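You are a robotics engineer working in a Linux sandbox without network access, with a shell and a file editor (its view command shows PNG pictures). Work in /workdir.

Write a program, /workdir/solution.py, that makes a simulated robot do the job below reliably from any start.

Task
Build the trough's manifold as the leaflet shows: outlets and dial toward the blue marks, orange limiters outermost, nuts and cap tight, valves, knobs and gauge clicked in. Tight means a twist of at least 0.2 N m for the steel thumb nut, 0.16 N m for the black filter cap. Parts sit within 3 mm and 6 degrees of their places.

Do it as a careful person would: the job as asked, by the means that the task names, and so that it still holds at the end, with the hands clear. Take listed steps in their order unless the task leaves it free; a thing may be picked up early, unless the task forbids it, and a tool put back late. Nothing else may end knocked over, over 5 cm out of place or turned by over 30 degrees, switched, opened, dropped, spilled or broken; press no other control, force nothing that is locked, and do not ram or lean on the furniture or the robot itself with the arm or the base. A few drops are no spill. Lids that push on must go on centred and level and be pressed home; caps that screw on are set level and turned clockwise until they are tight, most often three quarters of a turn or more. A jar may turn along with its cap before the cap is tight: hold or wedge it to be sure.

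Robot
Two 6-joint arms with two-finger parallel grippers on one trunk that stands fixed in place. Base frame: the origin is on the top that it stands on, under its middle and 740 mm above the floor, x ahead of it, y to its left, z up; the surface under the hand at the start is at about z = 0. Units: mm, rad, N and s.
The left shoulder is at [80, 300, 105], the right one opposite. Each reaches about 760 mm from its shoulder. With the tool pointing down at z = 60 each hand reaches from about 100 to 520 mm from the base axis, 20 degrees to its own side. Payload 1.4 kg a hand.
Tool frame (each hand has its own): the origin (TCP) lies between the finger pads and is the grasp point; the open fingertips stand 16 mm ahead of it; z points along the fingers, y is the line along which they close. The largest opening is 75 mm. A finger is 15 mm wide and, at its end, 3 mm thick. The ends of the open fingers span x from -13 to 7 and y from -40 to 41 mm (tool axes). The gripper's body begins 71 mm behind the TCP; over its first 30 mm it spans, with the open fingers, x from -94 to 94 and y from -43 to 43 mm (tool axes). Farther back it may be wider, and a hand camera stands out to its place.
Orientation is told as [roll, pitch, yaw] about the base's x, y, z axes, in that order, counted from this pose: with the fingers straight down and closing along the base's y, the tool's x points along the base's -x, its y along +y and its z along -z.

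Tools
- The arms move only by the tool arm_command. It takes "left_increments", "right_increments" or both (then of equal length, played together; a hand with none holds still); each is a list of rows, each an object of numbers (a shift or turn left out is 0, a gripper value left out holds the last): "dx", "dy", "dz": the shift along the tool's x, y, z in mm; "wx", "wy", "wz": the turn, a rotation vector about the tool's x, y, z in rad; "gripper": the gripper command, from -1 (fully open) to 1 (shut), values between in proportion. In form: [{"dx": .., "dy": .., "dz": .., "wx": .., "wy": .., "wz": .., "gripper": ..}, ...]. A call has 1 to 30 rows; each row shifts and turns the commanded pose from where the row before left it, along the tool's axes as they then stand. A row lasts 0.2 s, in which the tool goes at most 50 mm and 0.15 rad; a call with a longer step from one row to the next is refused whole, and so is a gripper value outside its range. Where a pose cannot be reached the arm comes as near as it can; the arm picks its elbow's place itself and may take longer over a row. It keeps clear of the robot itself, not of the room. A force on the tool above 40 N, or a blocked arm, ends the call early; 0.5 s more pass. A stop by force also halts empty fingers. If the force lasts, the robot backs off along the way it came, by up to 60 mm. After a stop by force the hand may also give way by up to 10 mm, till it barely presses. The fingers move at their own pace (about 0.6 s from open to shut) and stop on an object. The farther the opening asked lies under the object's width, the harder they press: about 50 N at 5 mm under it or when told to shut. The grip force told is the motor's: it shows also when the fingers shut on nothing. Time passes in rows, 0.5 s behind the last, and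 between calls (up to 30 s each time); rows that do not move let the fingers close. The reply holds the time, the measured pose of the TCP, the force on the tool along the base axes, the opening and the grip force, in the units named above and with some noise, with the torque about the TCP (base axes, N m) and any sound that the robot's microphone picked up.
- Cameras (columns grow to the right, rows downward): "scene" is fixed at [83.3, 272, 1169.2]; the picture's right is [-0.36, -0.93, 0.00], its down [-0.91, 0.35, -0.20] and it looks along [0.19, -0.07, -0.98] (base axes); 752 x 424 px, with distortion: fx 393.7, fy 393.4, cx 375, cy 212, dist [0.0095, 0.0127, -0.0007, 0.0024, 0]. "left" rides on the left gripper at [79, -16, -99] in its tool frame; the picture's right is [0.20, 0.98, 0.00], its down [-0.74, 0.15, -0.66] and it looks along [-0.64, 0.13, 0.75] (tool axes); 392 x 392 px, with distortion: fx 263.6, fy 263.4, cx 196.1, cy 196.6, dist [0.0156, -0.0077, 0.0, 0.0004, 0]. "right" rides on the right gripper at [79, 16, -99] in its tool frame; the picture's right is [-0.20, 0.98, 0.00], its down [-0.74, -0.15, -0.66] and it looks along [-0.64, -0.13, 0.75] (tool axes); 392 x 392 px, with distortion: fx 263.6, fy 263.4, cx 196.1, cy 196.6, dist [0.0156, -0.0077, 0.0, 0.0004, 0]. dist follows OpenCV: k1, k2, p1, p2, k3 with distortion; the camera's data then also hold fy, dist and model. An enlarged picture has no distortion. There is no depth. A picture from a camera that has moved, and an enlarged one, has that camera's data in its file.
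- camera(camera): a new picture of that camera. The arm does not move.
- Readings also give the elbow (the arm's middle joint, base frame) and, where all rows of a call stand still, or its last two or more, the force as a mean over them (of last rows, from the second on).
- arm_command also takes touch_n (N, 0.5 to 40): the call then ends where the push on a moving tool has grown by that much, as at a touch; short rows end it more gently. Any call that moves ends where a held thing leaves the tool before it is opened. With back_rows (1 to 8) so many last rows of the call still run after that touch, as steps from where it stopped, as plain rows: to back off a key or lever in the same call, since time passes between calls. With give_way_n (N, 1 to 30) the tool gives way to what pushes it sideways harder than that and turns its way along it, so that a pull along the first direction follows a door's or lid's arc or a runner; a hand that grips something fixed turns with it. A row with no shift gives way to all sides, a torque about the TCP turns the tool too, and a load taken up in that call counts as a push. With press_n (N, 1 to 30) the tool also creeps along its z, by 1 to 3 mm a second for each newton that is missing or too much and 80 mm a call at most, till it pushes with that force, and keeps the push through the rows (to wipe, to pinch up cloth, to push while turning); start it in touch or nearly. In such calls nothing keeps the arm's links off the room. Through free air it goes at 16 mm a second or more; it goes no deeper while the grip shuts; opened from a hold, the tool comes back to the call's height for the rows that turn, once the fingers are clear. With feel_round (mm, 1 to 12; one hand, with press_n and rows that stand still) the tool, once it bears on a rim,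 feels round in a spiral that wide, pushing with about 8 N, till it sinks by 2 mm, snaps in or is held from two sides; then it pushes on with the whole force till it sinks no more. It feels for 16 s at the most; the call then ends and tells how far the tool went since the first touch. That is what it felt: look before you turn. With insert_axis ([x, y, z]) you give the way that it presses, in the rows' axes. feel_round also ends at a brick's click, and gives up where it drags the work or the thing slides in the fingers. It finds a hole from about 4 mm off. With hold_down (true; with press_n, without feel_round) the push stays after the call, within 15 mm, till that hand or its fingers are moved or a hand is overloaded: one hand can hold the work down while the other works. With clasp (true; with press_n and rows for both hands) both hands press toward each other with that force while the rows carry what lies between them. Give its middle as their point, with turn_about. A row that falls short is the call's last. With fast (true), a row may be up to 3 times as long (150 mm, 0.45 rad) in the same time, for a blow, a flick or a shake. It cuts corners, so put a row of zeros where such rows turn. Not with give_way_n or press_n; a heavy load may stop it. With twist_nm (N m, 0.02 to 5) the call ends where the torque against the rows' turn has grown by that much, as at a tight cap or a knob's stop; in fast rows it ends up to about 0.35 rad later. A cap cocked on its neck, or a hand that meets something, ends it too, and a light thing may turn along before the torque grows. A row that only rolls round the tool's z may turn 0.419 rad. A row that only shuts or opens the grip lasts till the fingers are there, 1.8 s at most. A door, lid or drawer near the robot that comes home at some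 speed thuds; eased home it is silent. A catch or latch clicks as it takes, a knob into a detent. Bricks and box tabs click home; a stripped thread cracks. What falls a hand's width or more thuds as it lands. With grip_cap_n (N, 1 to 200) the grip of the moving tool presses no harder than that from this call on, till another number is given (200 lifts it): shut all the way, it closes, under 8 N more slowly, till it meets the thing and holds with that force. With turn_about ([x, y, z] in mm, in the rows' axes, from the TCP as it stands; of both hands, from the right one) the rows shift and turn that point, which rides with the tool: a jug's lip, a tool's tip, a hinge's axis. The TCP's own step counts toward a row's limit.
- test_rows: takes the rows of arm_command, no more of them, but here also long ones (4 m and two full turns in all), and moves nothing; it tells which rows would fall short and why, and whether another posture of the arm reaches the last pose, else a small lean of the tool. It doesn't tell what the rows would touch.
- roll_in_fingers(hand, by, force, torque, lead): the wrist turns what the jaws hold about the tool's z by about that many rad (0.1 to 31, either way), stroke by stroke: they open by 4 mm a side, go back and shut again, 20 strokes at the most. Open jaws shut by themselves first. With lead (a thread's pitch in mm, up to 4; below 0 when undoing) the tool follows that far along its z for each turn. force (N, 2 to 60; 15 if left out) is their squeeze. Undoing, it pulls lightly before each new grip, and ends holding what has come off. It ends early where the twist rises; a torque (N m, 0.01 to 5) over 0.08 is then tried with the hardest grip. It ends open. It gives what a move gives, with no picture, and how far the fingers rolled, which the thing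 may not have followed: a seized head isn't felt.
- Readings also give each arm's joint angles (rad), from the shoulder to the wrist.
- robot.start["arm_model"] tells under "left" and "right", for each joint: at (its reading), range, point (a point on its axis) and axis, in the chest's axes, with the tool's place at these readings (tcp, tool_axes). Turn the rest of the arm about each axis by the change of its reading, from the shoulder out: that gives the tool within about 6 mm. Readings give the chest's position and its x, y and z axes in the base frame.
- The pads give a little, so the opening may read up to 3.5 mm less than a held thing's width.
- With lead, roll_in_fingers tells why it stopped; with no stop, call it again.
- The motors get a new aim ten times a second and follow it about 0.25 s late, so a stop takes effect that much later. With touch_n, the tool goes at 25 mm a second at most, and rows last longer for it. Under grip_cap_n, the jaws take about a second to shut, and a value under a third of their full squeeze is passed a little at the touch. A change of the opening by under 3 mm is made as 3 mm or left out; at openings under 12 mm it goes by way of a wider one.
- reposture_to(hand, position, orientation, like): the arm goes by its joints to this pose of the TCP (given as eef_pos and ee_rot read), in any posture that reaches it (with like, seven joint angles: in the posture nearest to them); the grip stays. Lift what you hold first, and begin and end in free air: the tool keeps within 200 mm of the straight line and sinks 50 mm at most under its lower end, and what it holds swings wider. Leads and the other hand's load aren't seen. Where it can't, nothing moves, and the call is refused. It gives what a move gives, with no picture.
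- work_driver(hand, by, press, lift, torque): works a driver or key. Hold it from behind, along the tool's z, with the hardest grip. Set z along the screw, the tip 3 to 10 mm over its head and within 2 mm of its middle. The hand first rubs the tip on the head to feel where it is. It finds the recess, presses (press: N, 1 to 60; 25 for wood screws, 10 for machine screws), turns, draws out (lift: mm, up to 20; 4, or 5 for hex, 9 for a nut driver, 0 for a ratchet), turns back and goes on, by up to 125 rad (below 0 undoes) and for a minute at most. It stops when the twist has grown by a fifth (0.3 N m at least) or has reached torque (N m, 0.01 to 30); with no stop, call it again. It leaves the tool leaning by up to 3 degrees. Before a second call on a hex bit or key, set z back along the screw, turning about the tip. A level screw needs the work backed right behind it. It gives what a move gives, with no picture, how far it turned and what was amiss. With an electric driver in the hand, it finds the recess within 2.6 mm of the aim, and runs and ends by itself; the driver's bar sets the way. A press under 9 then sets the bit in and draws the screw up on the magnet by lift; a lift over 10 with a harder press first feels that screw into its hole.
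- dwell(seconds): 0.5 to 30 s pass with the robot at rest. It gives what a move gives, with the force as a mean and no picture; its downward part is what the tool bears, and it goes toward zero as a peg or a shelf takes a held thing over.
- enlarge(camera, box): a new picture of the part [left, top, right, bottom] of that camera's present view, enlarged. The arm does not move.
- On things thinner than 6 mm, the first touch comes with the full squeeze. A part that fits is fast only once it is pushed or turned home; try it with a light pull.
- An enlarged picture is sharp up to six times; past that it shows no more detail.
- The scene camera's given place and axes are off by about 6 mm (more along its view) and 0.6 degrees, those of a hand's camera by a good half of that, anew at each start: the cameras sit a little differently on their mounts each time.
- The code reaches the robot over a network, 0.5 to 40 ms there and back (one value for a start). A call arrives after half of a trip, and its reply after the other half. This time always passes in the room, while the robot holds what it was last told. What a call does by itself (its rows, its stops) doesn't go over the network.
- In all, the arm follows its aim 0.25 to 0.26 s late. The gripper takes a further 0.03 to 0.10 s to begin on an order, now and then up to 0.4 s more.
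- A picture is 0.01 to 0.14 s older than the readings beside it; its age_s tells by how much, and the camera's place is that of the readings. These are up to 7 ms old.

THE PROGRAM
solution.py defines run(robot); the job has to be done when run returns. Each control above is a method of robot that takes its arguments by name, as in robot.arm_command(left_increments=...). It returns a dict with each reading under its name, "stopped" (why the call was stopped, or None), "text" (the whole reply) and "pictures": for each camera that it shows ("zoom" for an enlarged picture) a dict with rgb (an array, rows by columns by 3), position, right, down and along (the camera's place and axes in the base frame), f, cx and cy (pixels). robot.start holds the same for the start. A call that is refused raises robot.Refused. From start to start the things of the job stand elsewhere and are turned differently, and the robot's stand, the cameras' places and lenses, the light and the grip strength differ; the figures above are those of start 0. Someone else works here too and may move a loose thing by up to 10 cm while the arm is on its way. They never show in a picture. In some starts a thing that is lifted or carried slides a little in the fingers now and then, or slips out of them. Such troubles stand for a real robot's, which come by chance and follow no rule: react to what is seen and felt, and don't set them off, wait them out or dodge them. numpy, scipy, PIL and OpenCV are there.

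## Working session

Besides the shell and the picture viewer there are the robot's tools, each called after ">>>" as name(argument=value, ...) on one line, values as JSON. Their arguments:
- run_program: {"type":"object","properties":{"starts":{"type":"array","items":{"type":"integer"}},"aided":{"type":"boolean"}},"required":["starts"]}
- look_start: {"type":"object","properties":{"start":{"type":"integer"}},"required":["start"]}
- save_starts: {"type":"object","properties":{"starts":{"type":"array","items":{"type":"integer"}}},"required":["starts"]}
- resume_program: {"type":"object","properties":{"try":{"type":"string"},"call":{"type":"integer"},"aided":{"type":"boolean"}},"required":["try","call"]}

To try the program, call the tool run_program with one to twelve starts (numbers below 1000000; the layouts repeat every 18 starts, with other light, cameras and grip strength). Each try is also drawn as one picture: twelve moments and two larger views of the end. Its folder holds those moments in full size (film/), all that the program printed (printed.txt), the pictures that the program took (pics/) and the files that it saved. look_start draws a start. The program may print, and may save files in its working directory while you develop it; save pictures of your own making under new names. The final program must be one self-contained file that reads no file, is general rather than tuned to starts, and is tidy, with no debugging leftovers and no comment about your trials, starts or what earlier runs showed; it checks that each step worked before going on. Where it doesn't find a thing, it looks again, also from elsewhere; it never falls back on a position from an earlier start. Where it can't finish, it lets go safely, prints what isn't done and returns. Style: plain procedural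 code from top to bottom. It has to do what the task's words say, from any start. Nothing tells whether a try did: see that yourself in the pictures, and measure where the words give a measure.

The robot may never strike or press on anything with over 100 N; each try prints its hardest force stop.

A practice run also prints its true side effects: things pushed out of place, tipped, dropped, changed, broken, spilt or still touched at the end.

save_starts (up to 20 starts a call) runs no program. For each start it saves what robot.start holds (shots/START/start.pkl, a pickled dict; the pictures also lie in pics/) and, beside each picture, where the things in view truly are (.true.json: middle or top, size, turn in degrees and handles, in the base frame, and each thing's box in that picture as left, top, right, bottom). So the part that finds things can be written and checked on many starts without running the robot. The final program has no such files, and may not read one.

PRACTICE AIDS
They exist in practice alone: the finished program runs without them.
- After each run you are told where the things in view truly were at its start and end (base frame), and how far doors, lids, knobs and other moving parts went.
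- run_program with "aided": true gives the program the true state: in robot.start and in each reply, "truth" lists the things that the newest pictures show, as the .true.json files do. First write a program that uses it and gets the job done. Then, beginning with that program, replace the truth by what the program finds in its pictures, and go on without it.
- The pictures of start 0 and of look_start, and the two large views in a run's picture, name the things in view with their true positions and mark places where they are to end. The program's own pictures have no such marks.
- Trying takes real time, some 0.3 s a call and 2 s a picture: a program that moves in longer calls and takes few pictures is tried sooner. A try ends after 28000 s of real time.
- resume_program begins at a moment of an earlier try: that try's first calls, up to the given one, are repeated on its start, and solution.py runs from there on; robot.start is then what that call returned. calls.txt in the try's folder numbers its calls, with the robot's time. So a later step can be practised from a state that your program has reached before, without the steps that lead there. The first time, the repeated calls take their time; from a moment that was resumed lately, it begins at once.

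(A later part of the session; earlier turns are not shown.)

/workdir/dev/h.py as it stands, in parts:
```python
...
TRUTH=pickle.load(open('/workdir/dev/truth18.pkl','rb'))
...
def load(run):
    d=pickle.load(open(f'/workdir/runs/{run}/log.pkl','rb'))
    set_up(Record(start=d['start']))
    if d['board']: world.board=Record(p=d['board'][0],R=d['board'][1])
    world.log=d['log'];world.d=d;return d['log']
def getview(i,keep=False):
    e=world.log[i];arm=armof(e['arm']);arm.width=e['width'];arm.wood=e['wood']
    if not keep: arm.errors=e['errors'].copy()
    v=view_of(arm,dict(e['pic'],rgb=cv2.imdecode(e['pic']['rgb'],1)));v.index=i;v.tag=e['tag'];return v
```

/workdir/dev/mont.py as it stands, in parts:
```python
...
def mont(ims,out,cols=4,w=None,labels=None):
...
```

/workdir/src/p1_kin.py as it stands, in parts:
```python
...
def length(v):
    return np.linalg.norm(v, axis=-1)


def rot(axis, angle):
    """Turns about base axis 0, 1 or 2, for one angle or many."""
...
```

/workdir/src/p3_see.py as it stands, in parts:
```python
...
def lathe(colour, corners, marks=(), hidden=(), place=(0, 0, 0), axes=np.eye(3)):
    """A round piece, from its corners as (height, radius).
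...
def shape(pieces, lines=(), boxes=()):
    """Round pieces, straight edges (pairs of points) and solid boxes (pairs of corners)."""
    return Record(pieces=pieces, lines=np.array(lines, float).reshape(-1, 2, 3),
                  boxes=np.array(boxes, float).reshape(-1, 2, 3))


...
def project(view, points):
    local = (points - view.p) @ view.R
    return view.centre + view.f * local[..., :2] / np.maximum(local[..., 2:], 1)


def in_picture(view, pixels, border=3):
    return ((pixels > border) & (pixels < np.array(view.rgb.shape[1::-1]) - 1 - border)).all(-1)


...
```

```bash
cd /workdir && cat src/p3_see.py src/p4_parts.py src/p5_setup.py
```

```text
# ---------------------------------------------------------------- shapes

def lathe(colour, corners, marks=(), hidden=(), place=(0, 0, 0), axes=np.eye(3)):
    """A round piece, from its corners as (height, radius).

    Each corner shows as a circle, but for those numbered in hidden; marks are further circles.
    """
    rings = [corner for i, corner in enumerate(corners) if i not in hidden] + list(marks)
    z, r = np.array(corners, float).T
    return Record(colour=colour, z=z, r=r, rings=np.array(rings, float).reshape(-1, 2),
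                  p=np.array(place, float), R=axes)


def shape(pieces, lines=(), boxes=()):
    """Round pieces, straight edges (pairs of points) and solid boxes (pairs of corners)."""
    return Record(pieces=pieces, lines=np.array(lines, float).reshape(-1, 2, 3),
                  boxes=np.array(boxes, float).reshape(-1, 2, 3))


def is_inside(form, points, depth=0.25):
    inside = np.zeros(points.shape[:-1], bool)
    for piece in form.pieces:
        local = (points - piece.p) @ piece.R
        radius = np.minimum(np.interp(local[..., 2] - depth, piece.z, piece.r, 0, 0),
                            np.interp(local[..., 2] + depth, piece.z, piece.r, 0, 0))
        inside |= np.hypot(local[..., 0], local[..., 1]) < radius - depth
    for low, high in form.boxes:
        inside |= ((points > low + depth) & (points < high - depth)).all(-1)
    return inside


def in_fingers(points, width, margin):
    """Whether points, given in the tool's axes, lie in a finger."""
    x, z, out = points[..., 0], points[..., 2], abs(points[..., 1]) - width / 2
    thick = np.interp(z, [-75, -52, -9, 16], [24, 22, 8, 3])
    back = np.interp(z, [-56, -42, 16], [-96, -60, -8])
    return ((z < 16 + margin) & (z > -75) & (x < 7 + margin) & (x > back - margin)
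            & (out > -margin) & (out < thick + margin))


def edges_of(form, eye, spacing):
    """Points on the edges of a shape that show from eye, with the edges' directions."""
    points, directions = [], []
    stretches = list(form.lines)
    for piece in form.pieces:
        for z, r in piece.rings:
            count = int(np.clip(2 * np.pi * r / spacing, 12, 72))
            frames = piece.R @ rot(2, np.arange(count) * 2 * np.pi / count)
            points.append(piece.p + frames @ [r, 0, z])
            directions.append(frames[:, :, 1])
        local = (eye - piece.p) @ piece.R
        for z0, z1, r0, r1 in zip(piece.z, piece.z[1:], piece.r, piece.r[1:]):
            if z1 - z0 > 2.5 and r0 == r1 and length(local[:2]) > 1.5 * r0:
                for side in (1, -1):
                    frame = piece.R @ rot(2, heading(local) + side * np.arccos(r0 / length(local[:2])))
                    stretches.append([piece.p + frame @ [r0, 0, z0], piece.p + frame @ [r0, 0, z1]])
    for a, b in stretches:
        count = int(np.clip(length(b - a) / spacing, 2, 60))
        points.append(a + (np.arange(count)[:, None] + 0.5) / count * (b - a))
        directions.append(np.tile(unit(b - a), (count, 1)))
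    points, directions = np.vstack(points), np.vstack(directions)
    rays = points[:, None] + unit(eye - points)[:, None] * np.geomspace(0.6, 60, 26)[:, None]
    shown = ~is_inside(form, rays).any(1)
    return points[shown], directions[shown]


# ---------------------------------------------------------------- pictures

def camera_pose(arm, q, errors=None):
    """The true pose of a hand's camera when the motors read q."""
    errors = arm.errors if errors is None else errors
    p, R = tool_pose(arm, true_angles(arm, q, errors))
    return p + R @ (arm.mount_p + errors[12:15]), R @ turn(errors[15:18]) @ arm.mount_R


def picture_axes(picture):
    left, _, right = np.linalg.svd(np.array([picture["right"], picture["down"], picture["along"]]).T)
    return left @ right


def slopes_of(rgb, blur):
    smooth = cv2.GaussianBlur(np.log(rgb.astype(np.float32) + 25), (0, 0), blur)
    return [cv2.Sobel(smooth, cv2.CV_32F, 1 - k, k, ksize=3) / 8 for k in (0, 1)]


def hues_of(rgb):
    """Redness and blueness against green, and brightness, on a log scale."""
    red, green, blue = np.moveaxis(np.log(rgb.astype(np.float32) + 8), -1, 0)
    return np.stack([red - green, blue - green, green], -1)


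def learn_wood(view):
    """Notes the bench top's colour in this camera; all other colours are judged against it."""
    hues = hues_of(view.rgb[::4, ::4]).reshape(-1, 3)
    view.arm.wood_pixels.append(hues[(abs(hues[:, :2] - [0.23, -0.48]) < [0.17, 0.27]).all(1)])
    pixels = np.vstack(view.arm.wood_pixels)
    if len(pixels) > 500:
        view.arm.wood = np.median(pixels, 0)


def colours_of(arm, rgb):
    """For each colour, how well each pixel has it, from 0 to 1."""
    red, blue, light = np.moveaxis(hues_of(rgb) - np.float32(arm.wood), -1, 0)

    def ramp(value, none, full):
        return np.clip((value - none) / (full - none), 0, 1)

    sky = ramp(blue - red, 0.8, 1.05) * ramp(red, -0.25, -0.35) * ramp(blue, 0.3, 0.45)
    grey = ramp(blue, 0.12, 0.28) * ramp(red, 0.08, -0.02) * ramp(red, -0.65, -0.5) * (1 - sky)
    maps = {"blue": sky,
            "green": ramp(red, -0.35, -0.55) * ramp(blue, 0.3, 0.18),
            "orange": ramp(red, 0.22, 0.36) * ramp(blue, -0.85, -0.65) * ramp(light, -1.5, -1.2),
            "brass": ramp(blue, -0.25, -0.55) * ramp(red, 0.7, 0.5) * ramp(red, -0.4, -0.3),
            "white": grey * ramp(light, -0.6, -0.1), "black": grey * ramp(light, -0.45, -0.8), "grey": grey}
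    maps["bright"] = np.maximum(maps["green"], maps["orange"])
    return maps


def view_of(arm, picture):
    """A picture without distortion, with the true pose of its camera."""
    rgb, f = picture["rgb"], picture["f"]
    if picture.get("dist") is not None:
        ideal = np.array([[f, 0, picture["cx"]], [0, f, picture["cy"]], [0, 0, 1]])
        rgb = cv2.undistort(rgb, ideal, np.array(picture["dist"], float))
    R = picture_axes(picture) @ arm.mount_R.T
    view = Record(arm=arm, rgb=rgb, f=f, centre=np.array([picture["cx"], picture["cy"]]) - 0.5,
                  read=solve(arm, np.array(picture["position"]) - R @ arm.mount_p, R), width=arm.width)
    view.slope, view.small = slopes_of(rgb, 1.0), {}
    place_view(view)
    return view


def place_view(view):
    view.p, view.R = camera_pose(view.arm, view.read)
    view.tool_p, view.tool_R = tool_pose(view.arm, true_angles(view.arm, view.read))


def photo(arm):
    return view_of(arm, world.robot.camera(camera=arm.name)["pictures"][arm.name])


def close_up(arm, point, radius):
    """An enlarged picture of what lies within radius of a point."""
    p, R = camera_pose(arm, arm.read)
    local = (point - p) @ R
    half = float(np.clip(arm.f * radius * length(local) / local[2] ** 2, 30, 190))
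    u, v = np.clip(arm.centre + arm.f * local[:2] / local[2], half, 392 - half).tolist()
    reply = world.robot.enlarge(camera=arm.name, box=[u - half, v - half, u + half, v + half])
    return view_of(arm, reply["pictures"]["zoom"])


def project(view, points):
    local = (points - view.p) @ view.R
    return view.centre + view.f * local[..., :2] / np.maximum(local[..., 2:], 1)


def in_picture(view, pixels, border=3):
    return ((pixels > border) & (pixels < np.array(view.rgb.shape[1::-1]) - 1 - border)).all(-1)


def behind_fingers(view, points, margin=1.5):
    """Whether a finger stands between the camera and these points."""
    eye, local = (view.p - view.tool_p) @ view.tool_R, (points - view.tool_p) @ view.tool_R
    reach = np.minimum(length(local - eye) - 2 * margin - 1, 200)[..., None, None]
    rays = eye + unit(local - eye)[..., None, :] * (60 + (reach - 60) * np.linspace(0, 1, 48)[:, None])
    seen = (points - view.p) @ view.R
    return in_fingers(rays, view.width, margin).any(-1) | (seen[..., 1] > 0.35 * seen[..., 2])


def sample(image, pixels):
    pixels = pixels.astype(np.float32)
    return cv2.remap(image, pixels[..., 0], pixels[..., 1], cv2.INTER_LINEAR,
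                     borderMode=cv2.BORDER_REPLICATE)


# ---------------------------------------------------------------- fitting shapes to pictures

def outline(view, form, p, R, covers=(), spacing=9):
    """The edges of a placed shape that a view should show: points, pixels and normals."""
    points, directions = edges_of(form, (view.p - p) @ R, spacing * length(view.p - p) / view.f)
    points, directions = p + points @ R.T, directions @ R.T
    pixels = project(view, points)
    shown = in_picture(view, pixels)
    shown[shown] = ~behind_fingers(view, points[shown])
    for cover_form, cover_p, cover_R in covers:
        rays = points[:, None] + unit(view.p - points)[:, None] * np.arange(1, 110, 2.0)[:, None]
        shown &= ~is_inside(cover_form, (rays - cover_p) @ cover_R, -0.5).any(1)
    tangents = unit(project(view, points + 0.01 * directions) - pixels)
    return points[shown], pixels[shown], tangents[shown, ::-1] * [1, -1]


def patches(view, form, p, R):
    """Pixels well within each round piece of a placed shape, with the piece's colour."""
    found = []
    for piece in form.pieces:
        z = np.interp([0.1, 0.5, 0.9], [0, 1], piece.z[[0, -1]])
        rings = np.c_[0.8 * np.interp(z, piece.z, piece.r), 0 * z, z]
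        points = piece.p + apply(rot(2, np.arange(8) * np.pi / 4)[:, None], rings).reshape(-1, 3) @ piece.R.T
        rays = points[:, None] + unit((view.p - p) @ R - points)[:, None] * np.arange(2, 50, 3)[:, None]
        points = points[~is_inside(shape([other for other in form.pieces if other is not piece]), rays).any(1)]
        points = p + points @ R.T
        pixels = project(view, points[~behind_fingers(view, points)])
        found.append((piece.colour, pixels[in_picture(view, pixels)]))
    return found


def edges_near(view, pixels, normals, reach):
    """Along each pixel's normal: where edges lie that run its way, and how clear they are."""
    steps = np.arange(-int(reach) - 2, int(reach) + 3)
    probes = pixels[:, None] + steps[:, None] * normals[:, None]
    gx, gy = (sample(slope, probes) for slope in view.slope)
    nx, ny = normals.T[:, :, None, None]
    across, along = length(gx * nx + gy * ny), length(gx * ny - gy * nx)
    before, here, after = across[:, :-2], across[:, 1:-1], across[:, 2:]
    peaks = (here >= before) & (here > after) & (here > 0.015) & (here > 1.8 * along[:, 1:-1])
    places = steps[1:-1] + peaks * 0.5 * (before - after) / np.minimum(before - 2 * here + after, -1e-9)
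    return places, peaks * here / (here + 0.03)


def small_maps(view, shrink):
    """A shrunk view: how strongly edges run in each of eight directions, and its colours."""
    if shrink not in view.small:
        rgb = cv2.resize(view.rgb, None, fx=1 / shrink, fy=1 / shrink, interpolation=cv2.INTER_AREA)
        gx, gy = slopes_of(rgb, 0.6)
        xx, xy, yy = (gx * gx).sum(2), (gx * gy).sum(2), (gy * gy).sum(2)
        strength = np.sqrt(xx + yy)
        ridge = np.maximum(strength - 0.8 * cv2.GaussianBlur(strength, (0, 0), 2), 0)
        ridge = ridge ** 2 / (ridge ** 2 + 0.03 ** 2)
        double_angle = np.arctan2(2 * xy, xx - yy)
        maps = colours_of(view.arm, rgb)
        for k in range(8):
            fitting = ridge * np.maximum(np.cos(double_angle - k * np.pi / 4), 0) ** 2
            fitting = cv2.GaussianBlur(fitting.astype(np.float32), (0, 0), 0.8)
            maps[k] = 1.5 * fitting - 0.7 * cv2.blur(fitting, (15, 15))
        view.small[shrink] = maps
    return view.small[shrink]


def slide_search(view, form, p, R, within, covers=(), grain=0.6):
    """Slides a shape over the picture by up to within mm; returns the best score and its place."""
    pixel_size = (p - view.p) @ view.R[:, 2] / view.f
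    shrink = int(np.clip(round(grain / pixel_size), 1, 8))
    _, pixels, normals = outline(view, form, p, R, covers, 3 * shrink)
    if len(pixels) < 12:
        return 0.0, p
    directions = np.rint(heading(normals) * 8 / np.pi).astype(int) % 8
    groups = [(k, pixels[directions == k], 1 / (len(pixels) + 10)) for k in range(8)]
    coloured = patches(view, form, p, R)
    groups += [(colour, some, 0.4 / (sum(len(group) for _, group in coloured) + 4)) for colour, some in coloured]
    n = int(min(within / pixel_size / shrink, 90)) + 1
    maps, total = small_maps(view, shrink), np.zeros((2 * n + 1, 2 * n + 1), np.float32)
    for key, some, weight in groups:
        padded = np.pad(maps[key] * np.float32(weight), ((n, n + 1), (n, n + 1)))
        for u, v in ((some + 0.5) / shrink).astype(int):
            total += padded[v:v + 2 * n + 1, u:u + 2 * n + 1]
    v, u = np.unravel_index(total.argmax(), total.shape)
    return total[v, u], p + view.R[:, :2] @ [u - n, v - n] * shrink * pixel_size


def refine(views, form, p, R, prior, spread, covers=(), slack=1.0):
    """Draws a shape's outline onto the edges in the views, from up to about slack mm off.

    prior is the expected pose; spread tells how far the shape may be off it in x, y, z and in its turn.
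    Returns the pose, its certainty, and the share and the number of outline points that were met.
    """
    stiffness = np.diag(1 / np.square(spread))
    pixel_size = length(p - views[0].p) / views[0].f
    for blur in np.geomspace(np.clip(slack / pixel_size, 2, 12), 1, 6):
        slopes, places, clearness, counts = [], [], [], []
        for view in views:
            points, pixels, normals = outline(view, form, p, R, covers, max(7, 2 * blur))
            if len(points):
                local = (points - view.p) @ view.R
                inward = -(normals * local[:, :2]).sum(1) / local[:, 2]
                pull = np.c_[normals, inward] * view.f / local[:, 2:] @ view.R.T
                slopes.append(np.c_[pull, np.cross(points - p, pull)])
                near = edges_near(view, pixels, normals, 2.5 * blur)
                places.append(near[0])
                clearness.append(near[1])
                crowded = (length(pixels[:, None] - pixels) < 6) & (abs(normals @ normals.T) > 0.8)
                counts.append(1 / crowded.sum(1))
        if sum(map(len, slopes)) < 10:
            return Record(p=p, R=R, share=0.0, count=0, certainty=np.zeros((6, 6)))
        slopes, places, clearness = np.vstack(slopes), np.vstack(places), np.vstack(clearness)
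        counts = np.concatenate(counts)
        off, step = np.r_[prior[0] - p, turn_vector(prior[1] @ R.T)], np.zeros(6)
        for _ in range(8):
            weights = clearness * np.exp(-0.5 * np.square((places - (slopes @ step)[:, None]) / blur))
            weights *= (counts / blur ** 2 / (weights.sum(1) + 0.25))[:, None]
            certainty = slopes.T * weights.sum(1) @ slopes
            step = np.linalg.solve(certainty + stiffness, slopes.T @ (weights * places).sum(1) + stiffness @ off)
        p, R = p + step[:3], turn(step[3:]) @ R
    met = counts[((abs(places - (slopes @ step)[:, None]) < 1.4) & (clearness > 0)).any(1)].sum()
    return Record(p=p, R=R, share=met / (counts.sum() + 5), count=met, certainty=certainty)


def colour_share(view, form, p, R):
    """How much of a placed shape has its colours in the view."""
    maps = small_maps(view, 2)
    values = [sample(maps[colour], (some[None] + 0.5) / 2 - 0.5)[0]
              for colour, some in patches(view, form, p, R) if len(some)]
    return float(np.concatenate(values).mean()) if values else 0.0


def find_shape(view, form, poses, within, spread, covers=(), tries=3):
    """The best fit of a shape within so many mm of any of the given poses."""
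    slid = sorted((slide_search(view, form, p, R, within, covers) + (p, R) for p, R in poses),
                  key=lambda found: -found[0])
    fits = [refine([view], form, start, R, (p, R), spread, covers, slack)
            for score, start, p, R in slid[:tries] if score > 0.7 * slid[0][0] or score == slid[0][0]
            for slack in (1.2, 0.6)]
    best = max(fits, key=lambda fit: fit.share)
    best.colour = colour_share(view, form, best.p, best.R)
    return best


# ---------------------------------------------------------------- the parts

def rectangle(x, y, z, dx, dy):
    corners = [(x - dx, y - dy, z), (x + dx, y - dy, z), (x + dx, y + dy, z), (x - dx, y + dy, z)]
    return list(zip(corners, corners[1:] + corners[:1]))


SHAPES = {
    "limiter": shape([lathe("bright", [(0, 7), (1, 8), (17, 8), (18, 7)], [(18, 3), (9, 8)])]),
    "knob": shape([lathe("blue", [(0, 17.5), (13, 17.5), (15, 15.5)], [(15, 7)])]),
    "cap": shape([lathe("black", [(0, 18.5), (26, 18.5), (28, 16.5)])]),
    "filter": shape([lathe("grey", [(0, 9.5), (4, 9.5), (35, 9.5)], hidden=[2]),
                     lathe("white", [(35, 9.5), (38.5, 9.5), (40, 8)])]),
    "valve": shape([lathe("white", [(0, 6.5), (1.5, 8), (9, 8), (9, 12), (21.5, 12), (23, 10.5)], [(4.5, 8)]),
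                    lathe("brass", [(23, 6.8), (26.7, 6.8), (26.7, 3.9), (35.7, 3.9), (37, 2.6)])]),
    "nut": shape([lathe("grey", [(0, 7.5), (22, 7.5), (22, 12.5), (32, 12.5), (33, 11.5)], [(33, 3.3), (0, 4.5)])]),
    "gauge": shape([lathe("brass", [(0, 6.5), (1.5, 8), (9, 8), (9, 11), (13, 11), (13, 5.5), (22, 5.5)], hidden=[6]),
                    lathe("black", [(-11, 18), (-9, 20), (9, 20), (11, 18)], place=(0, 0, 42), axes=rot(1, np.pi / 2))]),
}
SOCKET_Y = np.array([117.5, 67, 16.5, -29.5, -75.5, -121.5])


def socket(y):
    radius, bore, top = (15, 12, 54) if y > 100 else (12.5, 10, 50)
    return lathe("brass", [(26, radius), (top, radius)], [(top, bore)], [0], (0, y, 0))


def lug(y):
    return lathe("brass", [(0, 11), (4, 11)], [(4, 4)], [0, 1], (0, y, 0))


def stud(y):
    return lathe("grey", [(0, 3), (26, 3)], hidden=[0], place=(0, y, 0))


SHAPES["pipe"] = shape([socket(y) for y in SOCKET_Y] + [lug(175), lug(-175)], rectangle(0, 0, 26, 13, 140),
                       [[(-13, -140, 0), (13, 140, 26)]])
SHAPES["board"] = shape([stud(175), stud(-175)],
                        rectangle(-8.3, 0, 0, 52.5, 200) + sum([rectangle(-48.1, y, 0, 8, 12) for y in SOCKET_Y[2:]], []))


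# ---------------------------------------------------------------- what is known of the bench

def make_arm(start, name):
    side = 1 if name == "left" else -1
    picture = start["pictures"][name]
    p = np.array(start[name + "_eef_pos"])
    R = Rotation.from_euler("xyz", start[name + "_ee_rot"]).as_matrix() @ DOWN
    return Record(name=name, side=side, base=np.array([60.0, 300 * side, 0]), errors=ERROR_MEAN.copy(),
                  mount_p=np.array([79, -16.4 * side, -99.25]), mount_R=R.T @ picture_axes(picture),
                  f=picture["f"], centre=np.array([picture["cx"], picture["cy"]]),
                  aim=None, aim_known=False, held=None, wood=np.array([0.2, -0.38, 4.8]), wood_pixels=[])


def set_up(robot):
    world.__dict__.clear()
    world.robot, world.random, world.heard = robot, np.random.default_rng(1), ""
    world.board, world.parts, world.sightings = None, [], []
    world.arms = left, right = make_arm(robot.start, "left"), make_arm(robot.start, "right")
    left.other, right.other = right, left
    take_readings(robot.start)
    for arm in world.arms:
        arm.aim = arm.read.copy()


def on_board(x, y, z=0.0):
    """A point given from the middle between the two studs, on the board's top."""
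    return world.board.p + world.board.R @ [x, y, z]


def obstacles(skip=()):
    """Blocks for the robot's own feet, the fixed things on the bench and the parts."""
    blocks = [block((0, 0), (0, 0), 50, 90), block((0, 0), (-10, 0), 35, 900)]
    for arm in world.arms:
        blocks += [block(arm.base, arm.base, 45, 150), block(arm.base - 85 * Y, arm.base + 85 * Y, 40, 8)]
    if world.board is not None:
        blocks += [block(on_board(-8, -170), on_board(-8, 170), 53, 10),
                   block(on_board(79, -435), on_board(79, -265), 26, 19),
                   block(on_board(110, 290), on_board(110, 310), 32, 19),
                   block(on_board(30, -625), on_board(130, -625), 100, 114),
                   block(on_board(80, -600), on_board(80, -1200), 92, 114),
                   block(on_board(-85, -670), on_board(-85, -1200), 45, 45)]
        if "studs" not in skip:
            blocks += [block(on_board(0, y), on_board(0, y), 3, 37) for y in (175, -175)]
    for part in world.parts:
        if part.p is not None and not any(part is other for other in skip):
            blocks += part_blocks(part)
    return blocks


def part_blocks(part):
    if part.kind == "pipe":
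        def at(x, y):
            return part.p + part.R @ [x, y, 0]
        return [block(at(0, -130), at(0, 130), 15, part.p[2] + 52), block(at(0, -175), at(0, 175), 11, part.p[2] + 4),
                block(at(-20, -120), at(-20, 15), 17, part.p[2] + 24), block(at(0, 117), at(20, 117), 12, part.p[2] + 24)]
    tall, radius = SIZES[part.kind]
    axis = part.R[:, 2]
    inset = min(radius * (1 - abs(axis[2])) * 0.7, tall / 2)
    a, b = part.p + axis * inset, part.p + axis * (tall - inset)
    return [block(a, b, radius, max(a[2], b[2]) + radius * length(axis[:2]))]


SIZES = {"limiter": (18, 8), "knob": (15, 17.5), "cap": (28, 18.5), "filter": (40, 9.5),
         "valve": (37, 12), "nut": (33, 12.5), "gauge": (62, 20)}


def load_balls(arm):
    return None
```

```bash
cd /workdir && cat src/p6_survey.py dev/dbg.py dev/e2.py dev/h.py dev/shapefit.py dev/mont.py
```

```text
# ---------------------------------------------------------------- surveying the bench

CELL = 2.5
GRID = np.stack(np.meshgrid(np.arange(-80, 740, CELL), np.arange(-780, 960, CELL), [0], indexing="ij"), -1)[:, :, 0]
KINDS_BY_COLOUR = {"blue": ["knob"], "green": ["limiter"], "orange": ["limiter"],
                   "grey": ["valve", "nut", "filter"], "black": ["cap", "gauge"]}


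def free_pixels(view):
    """A picture that is 1 where no finger is in the way."""
    u, v = np.meshgrid(np.arange(4, 392, 8), np.arange(4, 392, 8))
    rays = np.dstack([(np.dstack([u, v]) - view.centre) / view.f, np.ones(u.shape)])
    free = ~behind_fingers(view, view.p + 300 * rays @ view.R.T, 4)
    return cv2.resize(free.astype(np.float32), (392, 392))


def from_above(view, height):
    """A view's colours laid out on the bench's grid, and where the view shows that grid well."""
    points = GRID + height * Z
    pixels, rays = project(view, points), points - view.p
    shown = in_picture(view, pixels) & (rays @ view.R[:, 2] > 50) & (-unit(rays)[..., 2] > 0.5)
    shown &= sample(free_pixels(view), pixels) > 0.9
    maps = colours_of(view.arm, sample(cv2.GaussianBlur(view.rgb, (0, 0), 0.7), pixels))
    return {colour: share * shown for colour, share in maps.items()}, shown.astype(np.float32)


def stencil(test, size):
    """A mask on the grid's cells, size mm to each side, from a test of x and y."""
    x, y = np.meshgrid(*[np.arange(-size, size + 1, CELL)] * 2, indexing="ij")
    return test(x, y).astype(np.float32)


def find_board():
    """Looks about from a safe height for the long grey board with bare wood round it."""
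    grey, seen = 0, 0
    for arm in world.arms:
        follow(arm, line_to(arm, arm.p + 25 * Z, turn(-0.1 * Y) @ arm.R), opening=0)
        for yaw in (0.9, 0, -0.9):
            R = rot(2, yaw * arm.side) @ rot(1, -0.2) @ DOWN
            travel(arm, solve(arm, arm.base + [215, 0, 325] + R @ TOOL, R))
            view = photo(arm)
            learn_wood(view)
            maps, shown = from_above(view, 10)
            grey, seen = grey + maps["grey"] + maps["blue"], seen + shown
        park(arm)
    signed = np.float32((2 * grey - seen) / (seen + 0.2))
    best = []
    for yaw in np.radians(np.arange(-15, 16, 3)):
        def outlined(margin):
            return stencil(lambda x, y: (abs(x * np.cos(yaw) + y * np.sin(yaw)) < 52.5 + margin)
                           & (abs(y * np.cos(yaw) - x * np.sin(yaw)) < 200 + margin), 260)
        inner, band = outlined(0), outlined(35) - outlined(0)
        score = cv2.filter2D(signed, -1, inner / inner.sum() - band / band.sum(), borderType=cv2.BORDER_CONSTANT)
        best.append((score.max(), yaw, GRID.reshape(-1, 3)[score.argmax()]))
    score, yaw, middle = max(best, key=lambda found: found[0])
    print("board", score, yaw, middle)
    if score < 0.8:
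        raise Trouble("the board was not found")
    world.board = Record(p=middle + rot(2, yaw) @ [8.3, 0, 10], R=rot(2, yaw))


def on_bench(points):
    """Whether a loose part could lie at these points."""
    x, y, _ = np.moveaxis((points - world.board.p) @ world.board.R, -1, 0)
    behind_leaflet = (x > 225) & (abs(y) < 200)
    at_the_dryer = (y < -535) & (x > -25)
    return (points[..., 0] > -45) & (x < 395) & (y > -610) & (y < 560) & ~behind_leaflet & ~at_the_dryer


def viewpoints(arm, count):
    """Random free postures that hold the camera over the bench, looking down."""
    q = world.random.uniform([-2.2, -1.0, 0.6, 0.2, -0.9, -2.0], [2.2, 1.3, 2.6, 1.45, 0.9, 2.0], (count, 6))
    p, R = tool_pose(arm, q)
    eye, look = p + R @ arm.mount_p, R @ arm.mount_R[:, 2]
    q = q[(eye[:, 2] > 170) & (eye[:, 2] < 380) & (look[:, 2] < -0.72) & (joint_margin(arm, q) > 0.03)]
    return q[clearance(arm, q, 0) > 30]


def would_show(arm, q, points):
    """For each posture and each point, whether the camera would see it well."""
    p, R = tool_pose(arm, q)
    eye = p + R @ arm.mount_p
    rays = points - eye[:, None]
    x, y, z = np.moveaxis(rays @ (R @ arm.mount_R), -1, 0)
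    shown = (np.maximum(abs(x), abs(y)) < 0.62 * z) & (abs(x) > 0.7 * (y + 0.3 * z)) & (y < 0.28 * z)
    shown &= (length(rays) < 460) & (-unit(rays)[..., 2] > 0.62)
    tall = [b for b in obstacles() if b[5] > 60]
    middles, radii = arm_balls(arm, q, 0)
    for share in (0.15, 0.4, 0.7):
        i, j = np.nonzero(shown)
        between = points[j] - share * rays[i, j]
        shown[i, j] = (block_gaps(between, tall) > 0) & (length(between[:, None] - middles[i, -5:]) > 50).all(1)
    return shown


def resting_poses(kind, middle, any_way=False):
    """The ways in which a part may rest with its middle over a point."""
    tall, radius = SIZES[kind]
    tilts = RESTING[kind] if any_way else RESTING[kind][:1]
    poses = []
    for tilt, height in tilts:
        for yaw in np.arange(0, 360, 15 if 0 < tilt < 180 else 360):
            R = rot(2, np.radians(yaw)) @ rot(1, np.radians(tilt))
            poses.append((np.r_[middle[:2], height] - R[:, 2] * tall / 2, R))
    return poses


# How each kind can rest, the usual way first: its tilt in degrees and the height of its middle.
RESTING = {"limiter": [(0, 9), (90, 8), (180, 9)], "knob": [(0, 7.5), (180, 7.5), (90, 17.5)],
           "cap": [(0, 14), (90, 18.5), (180, 14)], "filter": [(0, 20), (90, 9.5), (180, 20)],
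           "valve": [(90, 12), (62, 14), (0, 18.5)], "nut": [(77, 11), (0, 16.5), (180, 16.5)],
           "gauge": [(90, 11)]}


def spots(view):
    """Where the view shows a small patch of a part's colour: (strength, colour, place), strongest first."""
    maps, shown = from_above(view, 13)
    allowed = on_bench(GRID) & (shown > 0)
    found = []
    for colour in KINDS_BY_COLOUR:
        inner, outer = {"blue": (14, 27), "grey": (9, 26), "black": (16, 32)}.get(colour, (7, 18))
        disc = stencil(lambda x, y: np.hypot(x, y) <= inner, 40)
        ring = stencil(lambda x, y: abs(np.hypot(x, y) - outer) <= 5, 40)
        score = cv2.filter2D(maps[colour], -1, disc / disc.sum() - ring / ring.sum())
        peaks = (score == cv2.dilate(score, np.ones((15, 15)))) & (score > 0.3) & allowed
        found += [(score[i, j], colour, GRID[i, j] + 13 * Z) for i, j in np.argwhere(peaks)]
    return sorted(found, key=lambda spot: -spot[0])


def middle_of(kind, p, R):
    return p + R[:, 2] * SIZES[kind][0] / 2


def identify(view, kinds, place, doubt, any_way=False):
    """The part of one of these kinds that rests near a place in a close-up, or None."""
    fits = []
    for kind in kinds:
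        fit = find_shape(view, SHAPES[kind], resting_poses(kind, place, any_way), 12 + doubt,
                         [15, 15, 2 + doubt, 0.03 + doubt / 200, 0.03 + doubt / 200, 0.3])
        fit.kind = kind
        fits.append(fit)
    return max(fits, key=lambda fit: fit.share * (0.5 + fit.colour) * min(fit.count, 200) ** 0.3)


# ---------------------------------------------------------------- learning the arms' errors

def note_sighting(view, fit):
    """Keeps a part that rests on the bench as a landmark."""
    tilt, height = RESTING[fit.kind][0]
    if abs(np.degrees(np.arccos(fit.R[2, 2].clip(-1, 1))) - tilt) < 10:
        world.sightings.append(Record(arm=view.arm, read=view.read, kind=fit.kind, height=height, tilt=tilt,
                                      seen=(middle_of(fit.kind, fit.p, fit.R) - view.p) @ view.R,
                                      axis=fit.R[:, 2] @ view.R))


def calibrate(within):
    """Fits both arms' errors so that all sightings of a part, up to within mm apart, agree."""
    sightings = [s for arm in world.arms for s in world.sightings if s.arm is arm]
    if not sightings:
        return
    reads = [np.reshape([s.read for s in sightings if s.arm is arm], (-1, 6)) for arm in world.arms]
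    seen, axis, height, tilt, kind = (np.array([getattr(s, key) for s in sightings])
                                      for key in ("seen", "axis", "height", "tilt", "kind"))
    far = length(seen)

    def placed(x):
        errors = ERROR_MEAN + ERROR_SPREAD * x.reshape(2, -1)
        poses = [camera_pose(arm, q, e) for arm, q, e in zip(world.arms, reads, errors)]
        p, R = (np.concatenate(both) for both in zip(*poses))
        rays = apply(R, seen)
        scale = (height - p[:, 2]) / rays[:, 2]
        return (p + rays * scale[:, None])[:, :2], scale, apply(R, axis)

    def misses(x):
        ground, scale, axes = placed(x)
        lean = np.where(tilt[:, None] == 0, axes[:, :2], (axes[:, 2:] - np.cos(np.radians(tilt))[:, None]) * [1, 0])
        apart = (ground - same @ ground) / (0.2 + far[:, None] / 600)
        return np.r_[apart.ravel(), (scale - 1) / 0.005, lean.ravel() / 0.02]

    def costs(x):
        miss = misses(x)
        return np.r_[np.sign(miss) * np.sqrt(4 * np.log1p(miss ** 2 / 4)), x]

    x = np.ravel([(arm.errors - ERROR_MEAN) / ERROR_SPREAD for arm in world.arms])
    for rough, reach in ((True, within), (False, within), (False, min(within, 8))):
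        ground = placed(x)[0]
        same = (length(ground[:, None] - ground) < reach) & (kind[:, None] == kind)
        same = same / far ** 2 / (same / far ** 2).sum(1, keepdims=True)
        result = least_squares((lambda x: np.r_[misses(x) / 5, x]) if rough else costs, x,
                               loss="soft_l1" if rough else "linear", ftol=1e-4, max_nfev=15)
        x = result.x
    doubts = np.linalg.inv(result.jac.T @ result.jac)
    for i, arm in enumerate(world.arms):
        own = slice(18 * i, 18 * i + 18)
        arm.errors = ERROR_MEAN + ERROR_SPREAD * x[own]
        arm.doubts = doubts[own, own]
        locate(arm)
    return misses(x), sightings, placed(x)


# ================= development only
import pickle, time
np.set_printoptions(precision=1, suppress=True, linewidth=200)
LOG = []
_view_of = view_of
def view_of(arm, picture):
    v = _view_of(arm, picture)
    pic = dict(picture); pic['rgb'] = cv2.imencode('.png', picture['rgb'])[1]
    LOG.append(dict(arm=arm.name, pic=pic, width=arm.width, errors=arm.errors.copy(), wood=arm.wood.copy(), t=world.reply['t'], tag=getattr(world, 'tag', None)))
    v.index = len(LOG) - 1
    return v
def save():
    pickle.dump(dict(log=LOG, start={k: v for k, v in world.robot.start.items()}, board=world.board and (world.board.p, world.board.R)), open('log.pkl', 'wb'))
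def run(robot):
    set_up(robot)
    try:
        find_board()
        cells = GRID[4::10, 4::10].reshape(-1, 3); cells = cells[on_bench(cells)] + 10 * Z
        for arm in world.arms:
            t0 = time.time()
            q = viewpoints(arm, 12000); show = would_show(arm, q, cells)
            print(arm.name, len(q), len(cells), show.any(0).sum(), time.time() - t0)
            want = np.ones(len(cells)); chosen = []
            for k in range(10):
                i = (show @ want).argmax(); chosen.append(q[i]); print(k, show[i].sum(), (show[i] @ want).round(1), end='; '); want[show[i]] *= 0.25; show[i] = False
            while chosen:
                i = int(np.argmin([abs(c - arm.q).max() for c in chosen])); goal = chosen.pop(i)
                try: travel(arm, goal)
                except Trouble as e: print(e); continue
                robot.dwell(seconds=0.5)
                world.tag = ('survey',)
                view = photo(arm); learn_wood(view)
                for sc, col, pl in spots(view)[:9]:
                    world.tag = ('spot', col, pl, sc, view.index)
                    close_up(arm, pl, 40)
            park(arm)
    finally:
        save()
"""offline harness"""
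import pickle,sys,glob,json,time
sys.path.insert(0,'/workdir/dev')
for _f in sorted(glob.glob('/workdir/src/p*.py')): exec(compile(open(_f).read(),_f,'exec'))
from mont import mont
np.set_printoptions(precision=2,suppress=True,linewidth=220)
TRUTH=pickle.load(open('/workdir/dev/truth18.pkl','rb'))
def boot(s):
    d=pickle.load(open(f'/workdir/shots/{s%18}/start.pkl','rb'))
    set_up(Record(start=d)); return world.arms
def armof(n): return world.arms[n=='right']
def overlay(view,items,scale=1):
    im=cv2.resize(view.rgb[:,:,::-1].copy(),None,fx=scale,fy=scale,interpolation=cv2.INTER_CUBIC)
    for form,p,R in items:
        pts,px,n=outline(view,form,p,R)
        if len(px)==0: continue
        pl,cl=edges_near(view,px,n,2);met=((abs(pl)<1.4)&(cl>0)).any(1)
        for u,ok in zip(px,met):
            cv2.circle(im,tuple(np.rint(((u+.5)*scale-.5)*16).astype(int)),16,(0,255,0) if ok else (0,0,255),-1,cv2.LINE_AA,4)
    return im

PAL=dict(blue=(255,0,0),green=(0,255,0),orange=(0,80,255),brass=(0,220,255),white=(255,255,255),black=(160,0,160))
def classmap(view):
    m=colours_of(view.arm,cv2.GaussianBlur(view.rgb,(0,0),0.8));im=np.zeros(view.rgb.shape,np.float32)+m['grey'][...,None]*110
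    for k,c in PAL.items(): im=im*(1-m[k][...,None])+m[k][...,None]*c
    return im.astype(np.uint8)
def load(run):
    d=pickle.load(open(f'/workdir/runs/{run}/log.pkl','rb'))
    set_up(Record(start=d['start']))
    if d['board']: world.board=Record(p=d['board'][0],R=d['board'][1])
    world.log=d['log'];world.d=d;return d['log']
def getview(i,keep=False):
    e=world.log[i];arm=armof(e['arm']);arm.width=e['width'];arm.wood=e['wood']
    if not keep: arm.errors=e['errors'].copy()
    v=view_of(arm,dict(e['pic'],rgb=cv2.imdecode(e['pic']['rgb'],1)));v.index=i;v.tag=e['tag'];return v
def shapefit(kind,items,fix,iters=5,blur0=2.5):
    """items: list of (view,p,R,covers). fix: list of (piece,'z'|'r',value) held"""
    form=SHAPES[kind];items=[list(x) for x in items]
    for it in range(iters):
        blur=max(1.0,blur0*0.75**it)
        var=[(k,w,v) for k,pc in enumerate(form.pieces) for w,col in (('z',0),('r',1)) for v in sorted(set(np.r_[pc.rings[:,col],getattr(pc,w)].round(6)))]
        if it==0: held=[any(k==f[0] and w==f[1] and abs(v-f[2])<1e-3 for f in fix) for k,w,v in var]
        H=np.eye(len(var))*np.where(held,1e8,4);g=np.zeros(len(var));sh=[];cnt=np.zeros(len(var))
        for x in items:
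            v,p,R=x[:3];f=refine([v],form,p,R,(p,R),[5,5,5,.05,.05,.1],slack=0.4);p,R=x[1],x[2]=f.p,f.R;sh.append(f.share)
            pts,px,n=outline(v,form,p,R,spacing=5)
            if len(pts)<20: continue
            pl,cl=edges_near(v,px,n,6);w=cl*np.exp(-.5*(pl/blur)**2);w/=w.sum(1,keepdims=True)+.25;W=w.sum(1);m=(w*pl).sum(1)/np.maximum(W,1e-9)
            loc=(pts-v.p)@v.R;pull=np.c_[n,-(n*loc[:,:2]).sum(1)/loc[:,2]]*v.f/loc[:,2:]@v.R.T
            A=np.c_[pull,np.cross(pts-p,pull)];B=np.zeros((len(pts),len(var)))
            for j,(k,wh,val) in enumerate(var):
                pc=form.pieces[k];Rr=R@pc.R;l=(pts-p-R@pc.p)@Rr;rr=length(l[:,:2])
                mine=(abs(np.c_[l[:,2],rr][:,None]-pc.rings).max(2)<1e-4).any(1) if len(pc.rings) else np.zeros(len(pts),bool)
                if wh=='z': B[:,j]=(mine&(abs(l[:,2]-val)<1e-4))*(pull@Rr[:,2])
                else: B[:,j]=((abs(rr-val)<1e-4)&(l[:,2]>pc.z[0]-1e-3)&(l[:,2]<pc.z[-1]+1e-3))*(pull*(unit(l*[1,1,0])@Rr.T)).sum(1)
            cnt+=(B!=0).T@W
            AA=np.linalg.inv(A.T*W@A+np.diag([.01]*3+[10]*3));AB=A.T*W@B
            H+=B.T*W@B-AB.T@AA@AB;g+=B.T@(W*m)-AB.T@AA@(A.T@(W*m))
        d=np.linalg.solve(H,g)*1.2
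        for k,pc in enumerate(form.pieces):
            for wh,col in (('z',0),('r',1)):
                src=[v for kk,w,v in var if kk==k and w==wh];dd=[x for (kk,w,v),x in zip(var,d) if kk==k and w==wh]
                pc.rings[:,col]+=np.interp(pc.rings[:,col],src,dd);setattr(pc,wh,getattr(pc,wh)+np.interp(getattr(pc,wh),src,dd))
    print(kind,len(items),'share %.2f'%np.median(sh),'last step %.2f'%abs(d).max())
    for pc in form.pieces: print('   ',[(round(float(a),2),round(float(b),2)) for a,b in zip(pc.z,pc.r)],[tuple(map(float,r.round(2))) for r in pc.rings if not (abs(np.c_[pc.z,pc.r]-r).max(1)<1e-6).any()])
    return items
import sys,cv2,numpy as np,glob
def mont(ims,out,cols=4,w=None,labels=None):
    ims=[cv2.imread(i) if isinstance(i,str) else i for i in ims]
    if w: ims=[cv2.resize(i,(w,int(i.shape[0]*w/i.shape[1])),interpolation=cv2.INTER_AREA if w<i.shape[1] else cv2.INTER_CUBIC) for i in ims]
    H=max(i.shape[0] for i in ims);W=max(i.shape[1] for i in ims)
    rows=(len(ims)+cols-1)//cols
    g=np.zeros((rows*H,cols*W,3),np.uint8)
    for k,i in enumerate(ims):
        y,x=k//cols*H,k%cols*W
        g[y:y+i.shape[0],x:x+i.shape[1]]=i
        if labels: cv2.putText(g,str(labels[k]),(x+3,y+14),0,0.38,(0,255,255),1)
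    cv2.imwrite(out,g)
if __name__=='__main__':
    fs=sys.argv[3:]
    mont(fs,'/tmp/a.png',int(sys.argv[1]),int(sys.argv[2]) or None,[f.split('/')[-1][:-4] for f in fs])
```

View /workdir/start0/pics/000_scene.png

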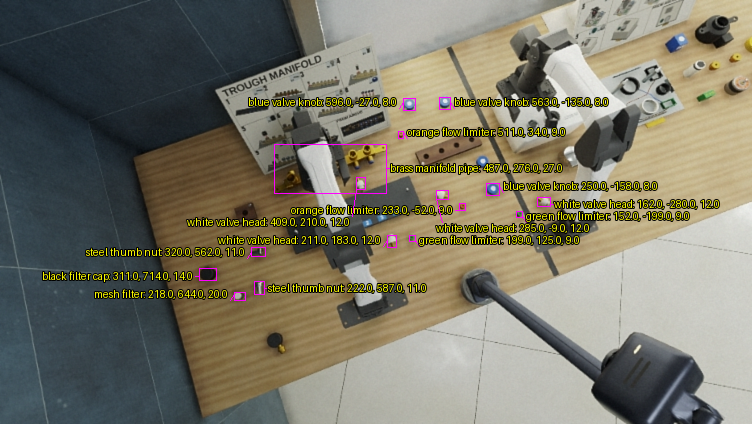

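```bash
cd /workdir && python3 - <<'E'
import re
s=open('src/p4_parts.py').read()
a=s.index('SHAPES = {');b=s.index('SOCKET_Y')
s=s[:a]+'''SHAPES = {
    "limiter": shape([lathe("bright", [(0, 7.85), (16.2, 7.85), (17.8, 6.6)], [(17.8, 2.9), (8.9, 7.85)])]),
    "knob": shape([lathe("blue", [(0, 17.5), (12.65, 17.5), (15, 15.55)], [(15, 7.06)])]),
    "cap": shape([lathe("black", [(0, 18.5), (25.7, 18.5), (28, 16.55)])]),
    "filter": shape([lathe("grey", [(0, 8.2), (1.2, 9.5), (5.5, 9.5), (35, 9.5)], hidden=[0, 3]),
                     lathe("white", [(35, 9.55), (38.3, 9.55), (40, 8.05)])]),
    "valve": shape([lathe("white", [(0, 6.5), (1.5, 8), (9, 8), (9, 12), (21.5, 12), (23, 10.5)], [(4.5, 8)]),
                    lathe("brass", [(23, 6.8), (26.7, 6.8), (26.7, 3.9), (35.7, 3.9), (37, 2.6)])]),
    "nut": shape([lathe("grey", [(0, 7.5), (22, 7.5), (22, 12.5), (32, 12.5), (33, 11.5)], [(33, 3.3), (0, 4.5)])]),
    "gauge": shape([lathe("brass", [(0, 6.45), (1.3, 7.95), (9.3, 7.95), (9.3, 10.95), (14.5, 10.95), (14.5, 5.9),
                                    (22, 5.9)], hidden=[6]),
                    lathe("black", [(-10.6, 18.07), (-8.4, 20), (8.7, 20), (10.8, 18.07)],
                          place=(0, 0, 42), axes=rot(1, np.pi / 2))]),
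}
'''+s[b:]
open('src/p4_parts.py','w').write(s)
E
python3 - <<'E'
import pickle,collections
T=pickle.load(open('/workdir/dev/truth18.pkl','rb'))
print(type(T), list(T[0])[:2] if not isinstance(T[0],dict) else T[0].keys())
for s in range(18):
    c=collections.Counter(t['name'] if 'name' in t else list(t.values())[0] for t in T[s]);print(s,dict(c)) if s<6 else None
E
cat /workdir/runs/013_start0/printed.txt | tail -5; ls /workdir/runs/013_start0
```

```text
<class 'dict'> [{'name': 'brass manifold pipe', 'centre': [487.0, 276.0, 27.0], 'size': [372.0, 67.0, 54.0], 'yaw': -89.0, 'tilt': 0, 'foot_top_z': [0.0, 54.0], 'box': [274, 144, 386, 193]}, {'name': 'mesh filter', 'centre': [218.0, 644.0, 20.0], 'size': [19.0, 19.0, 40.0], 'yaw': 132.0, 'tilt': 0, 'foot_top_z': [0.0, 40.0], 'box': [234, 292, 245, 300]}]
0 {'brass manifold pipe': 1, 'mesh filter': 1, 'orange flow limiter': 2, 'green flow limiter': 2, 'steel thumb nut': 2, 'black filter cap': 1, 'white valve head': 4, 'blue valve knob': 3}
1 {'brass manifold pipe': 1, 'orange flow limiter': 2, 'green flow limiter': 2, 'steel thumb nut': 2, 'black filter cap': 1, 'white valve head': 4, 'blue valve knob': 3, 'pressure gauge': 1}
2 {'brass manifold pipe': 1, 'mesh filter': 1, 'orange flow limiter': 2, 'green flow limiter': 2, 'steel thumb nut': 2, 'black filter cap': 1, 'white valve head': 4, 'blue valve knob': 3}
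3 {'brass manifold pipe': 1, 'mesh filter': 1, 'orange flow limiter': 2, 'green flow limiter': 2, 'steel thumb nut': 2, 'black filter cap': 1, 'white valve head': 4, 'blue valve knob': 3}
4 {'brass manifold pipe': 1, 'mesh filter': 1, 'orange flow limiter': 2, 'green flow limiter': 2, 'steel thumb nut': 2, 'black filter cap': 1, 'white valve head': 4, 'blue valve knob': 3}
5 {'brass manifold pipe': 1, 'mesh filter': 1, 'orange flow limiter': 2, 'green flow limiter': 2, 'steel thumb nut': 1, 'white valve head': 4, 'blue valve knob': 4, 'pressure gauge': 1}
board 1.4819663 0.10471975511965978 [322.5 267.5   0. ]
left 483 1260 1240 0.18082594871520996
0 183 183.0; 1 177 177.0; 2 181 158.5; 3 174 129.2; 4 154 101.5; 5 147 96.2; 6 154 94.4; 7 119 73.1; 8 141 71.8; 9 181 61.1; right 449 1260 813 0.13993501663208008
0 174 174.0; 1 173 149.0; 2 167 120.5; 3 124 111.2; 4 106 87.6; 5 159 54.8; 6 78 51.0; 7 143 44.8; 8 124 34.0; 9 137 28.8; calls.txt
film
film.png
log.pkl
pics
printed.txt
solution.py
```

```bash
cd /workdir && cat > /tmp/a.py <<'E'
exec(open('/workdir/dev/h.py').read())
ims=[];labs=[]
for s in (0,5,8,11):
    log=load(f'013_start{s}')
    t=[t for t in TRUTH[s] if 'pipe' in t['name']][0];c=np.array(t['centre'])
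    cand=[]
    for i,e in enumerate(log):
        if e['tag'] and e['tag'][0]=='survey':
            v=getview(i);px=project(v,c);
            if in_picture(v,px,60) and (c-v.p)@v.R[:,2]>0: cand.append((length(c-v.p),i,v))
    cand.sort(key=lambda x:x[0])
    for d,i,v in cand[:2]: ims.append(v.rgb[:,:,::-1]);labs.append(f'{s} {i} {d:.0f}')
mont(ims,'/tmp/a.png',4,None,labs)
E
OMP_NUM_THREADS=1 python3 /tmp/a.py; ls runs; ls runs/*/pics | head -0
```

```text
002_start1
003_start7
004_start7
005_start7
006_start7
007_start1
007_start13
007_start2
008_start2
008_start20
008_start25
008_start38
008_start7
009_start6
010_start6
011_start6
012_start8
013_start0
013_start1
013_start11
013_start17
013_start5
013_start8
```

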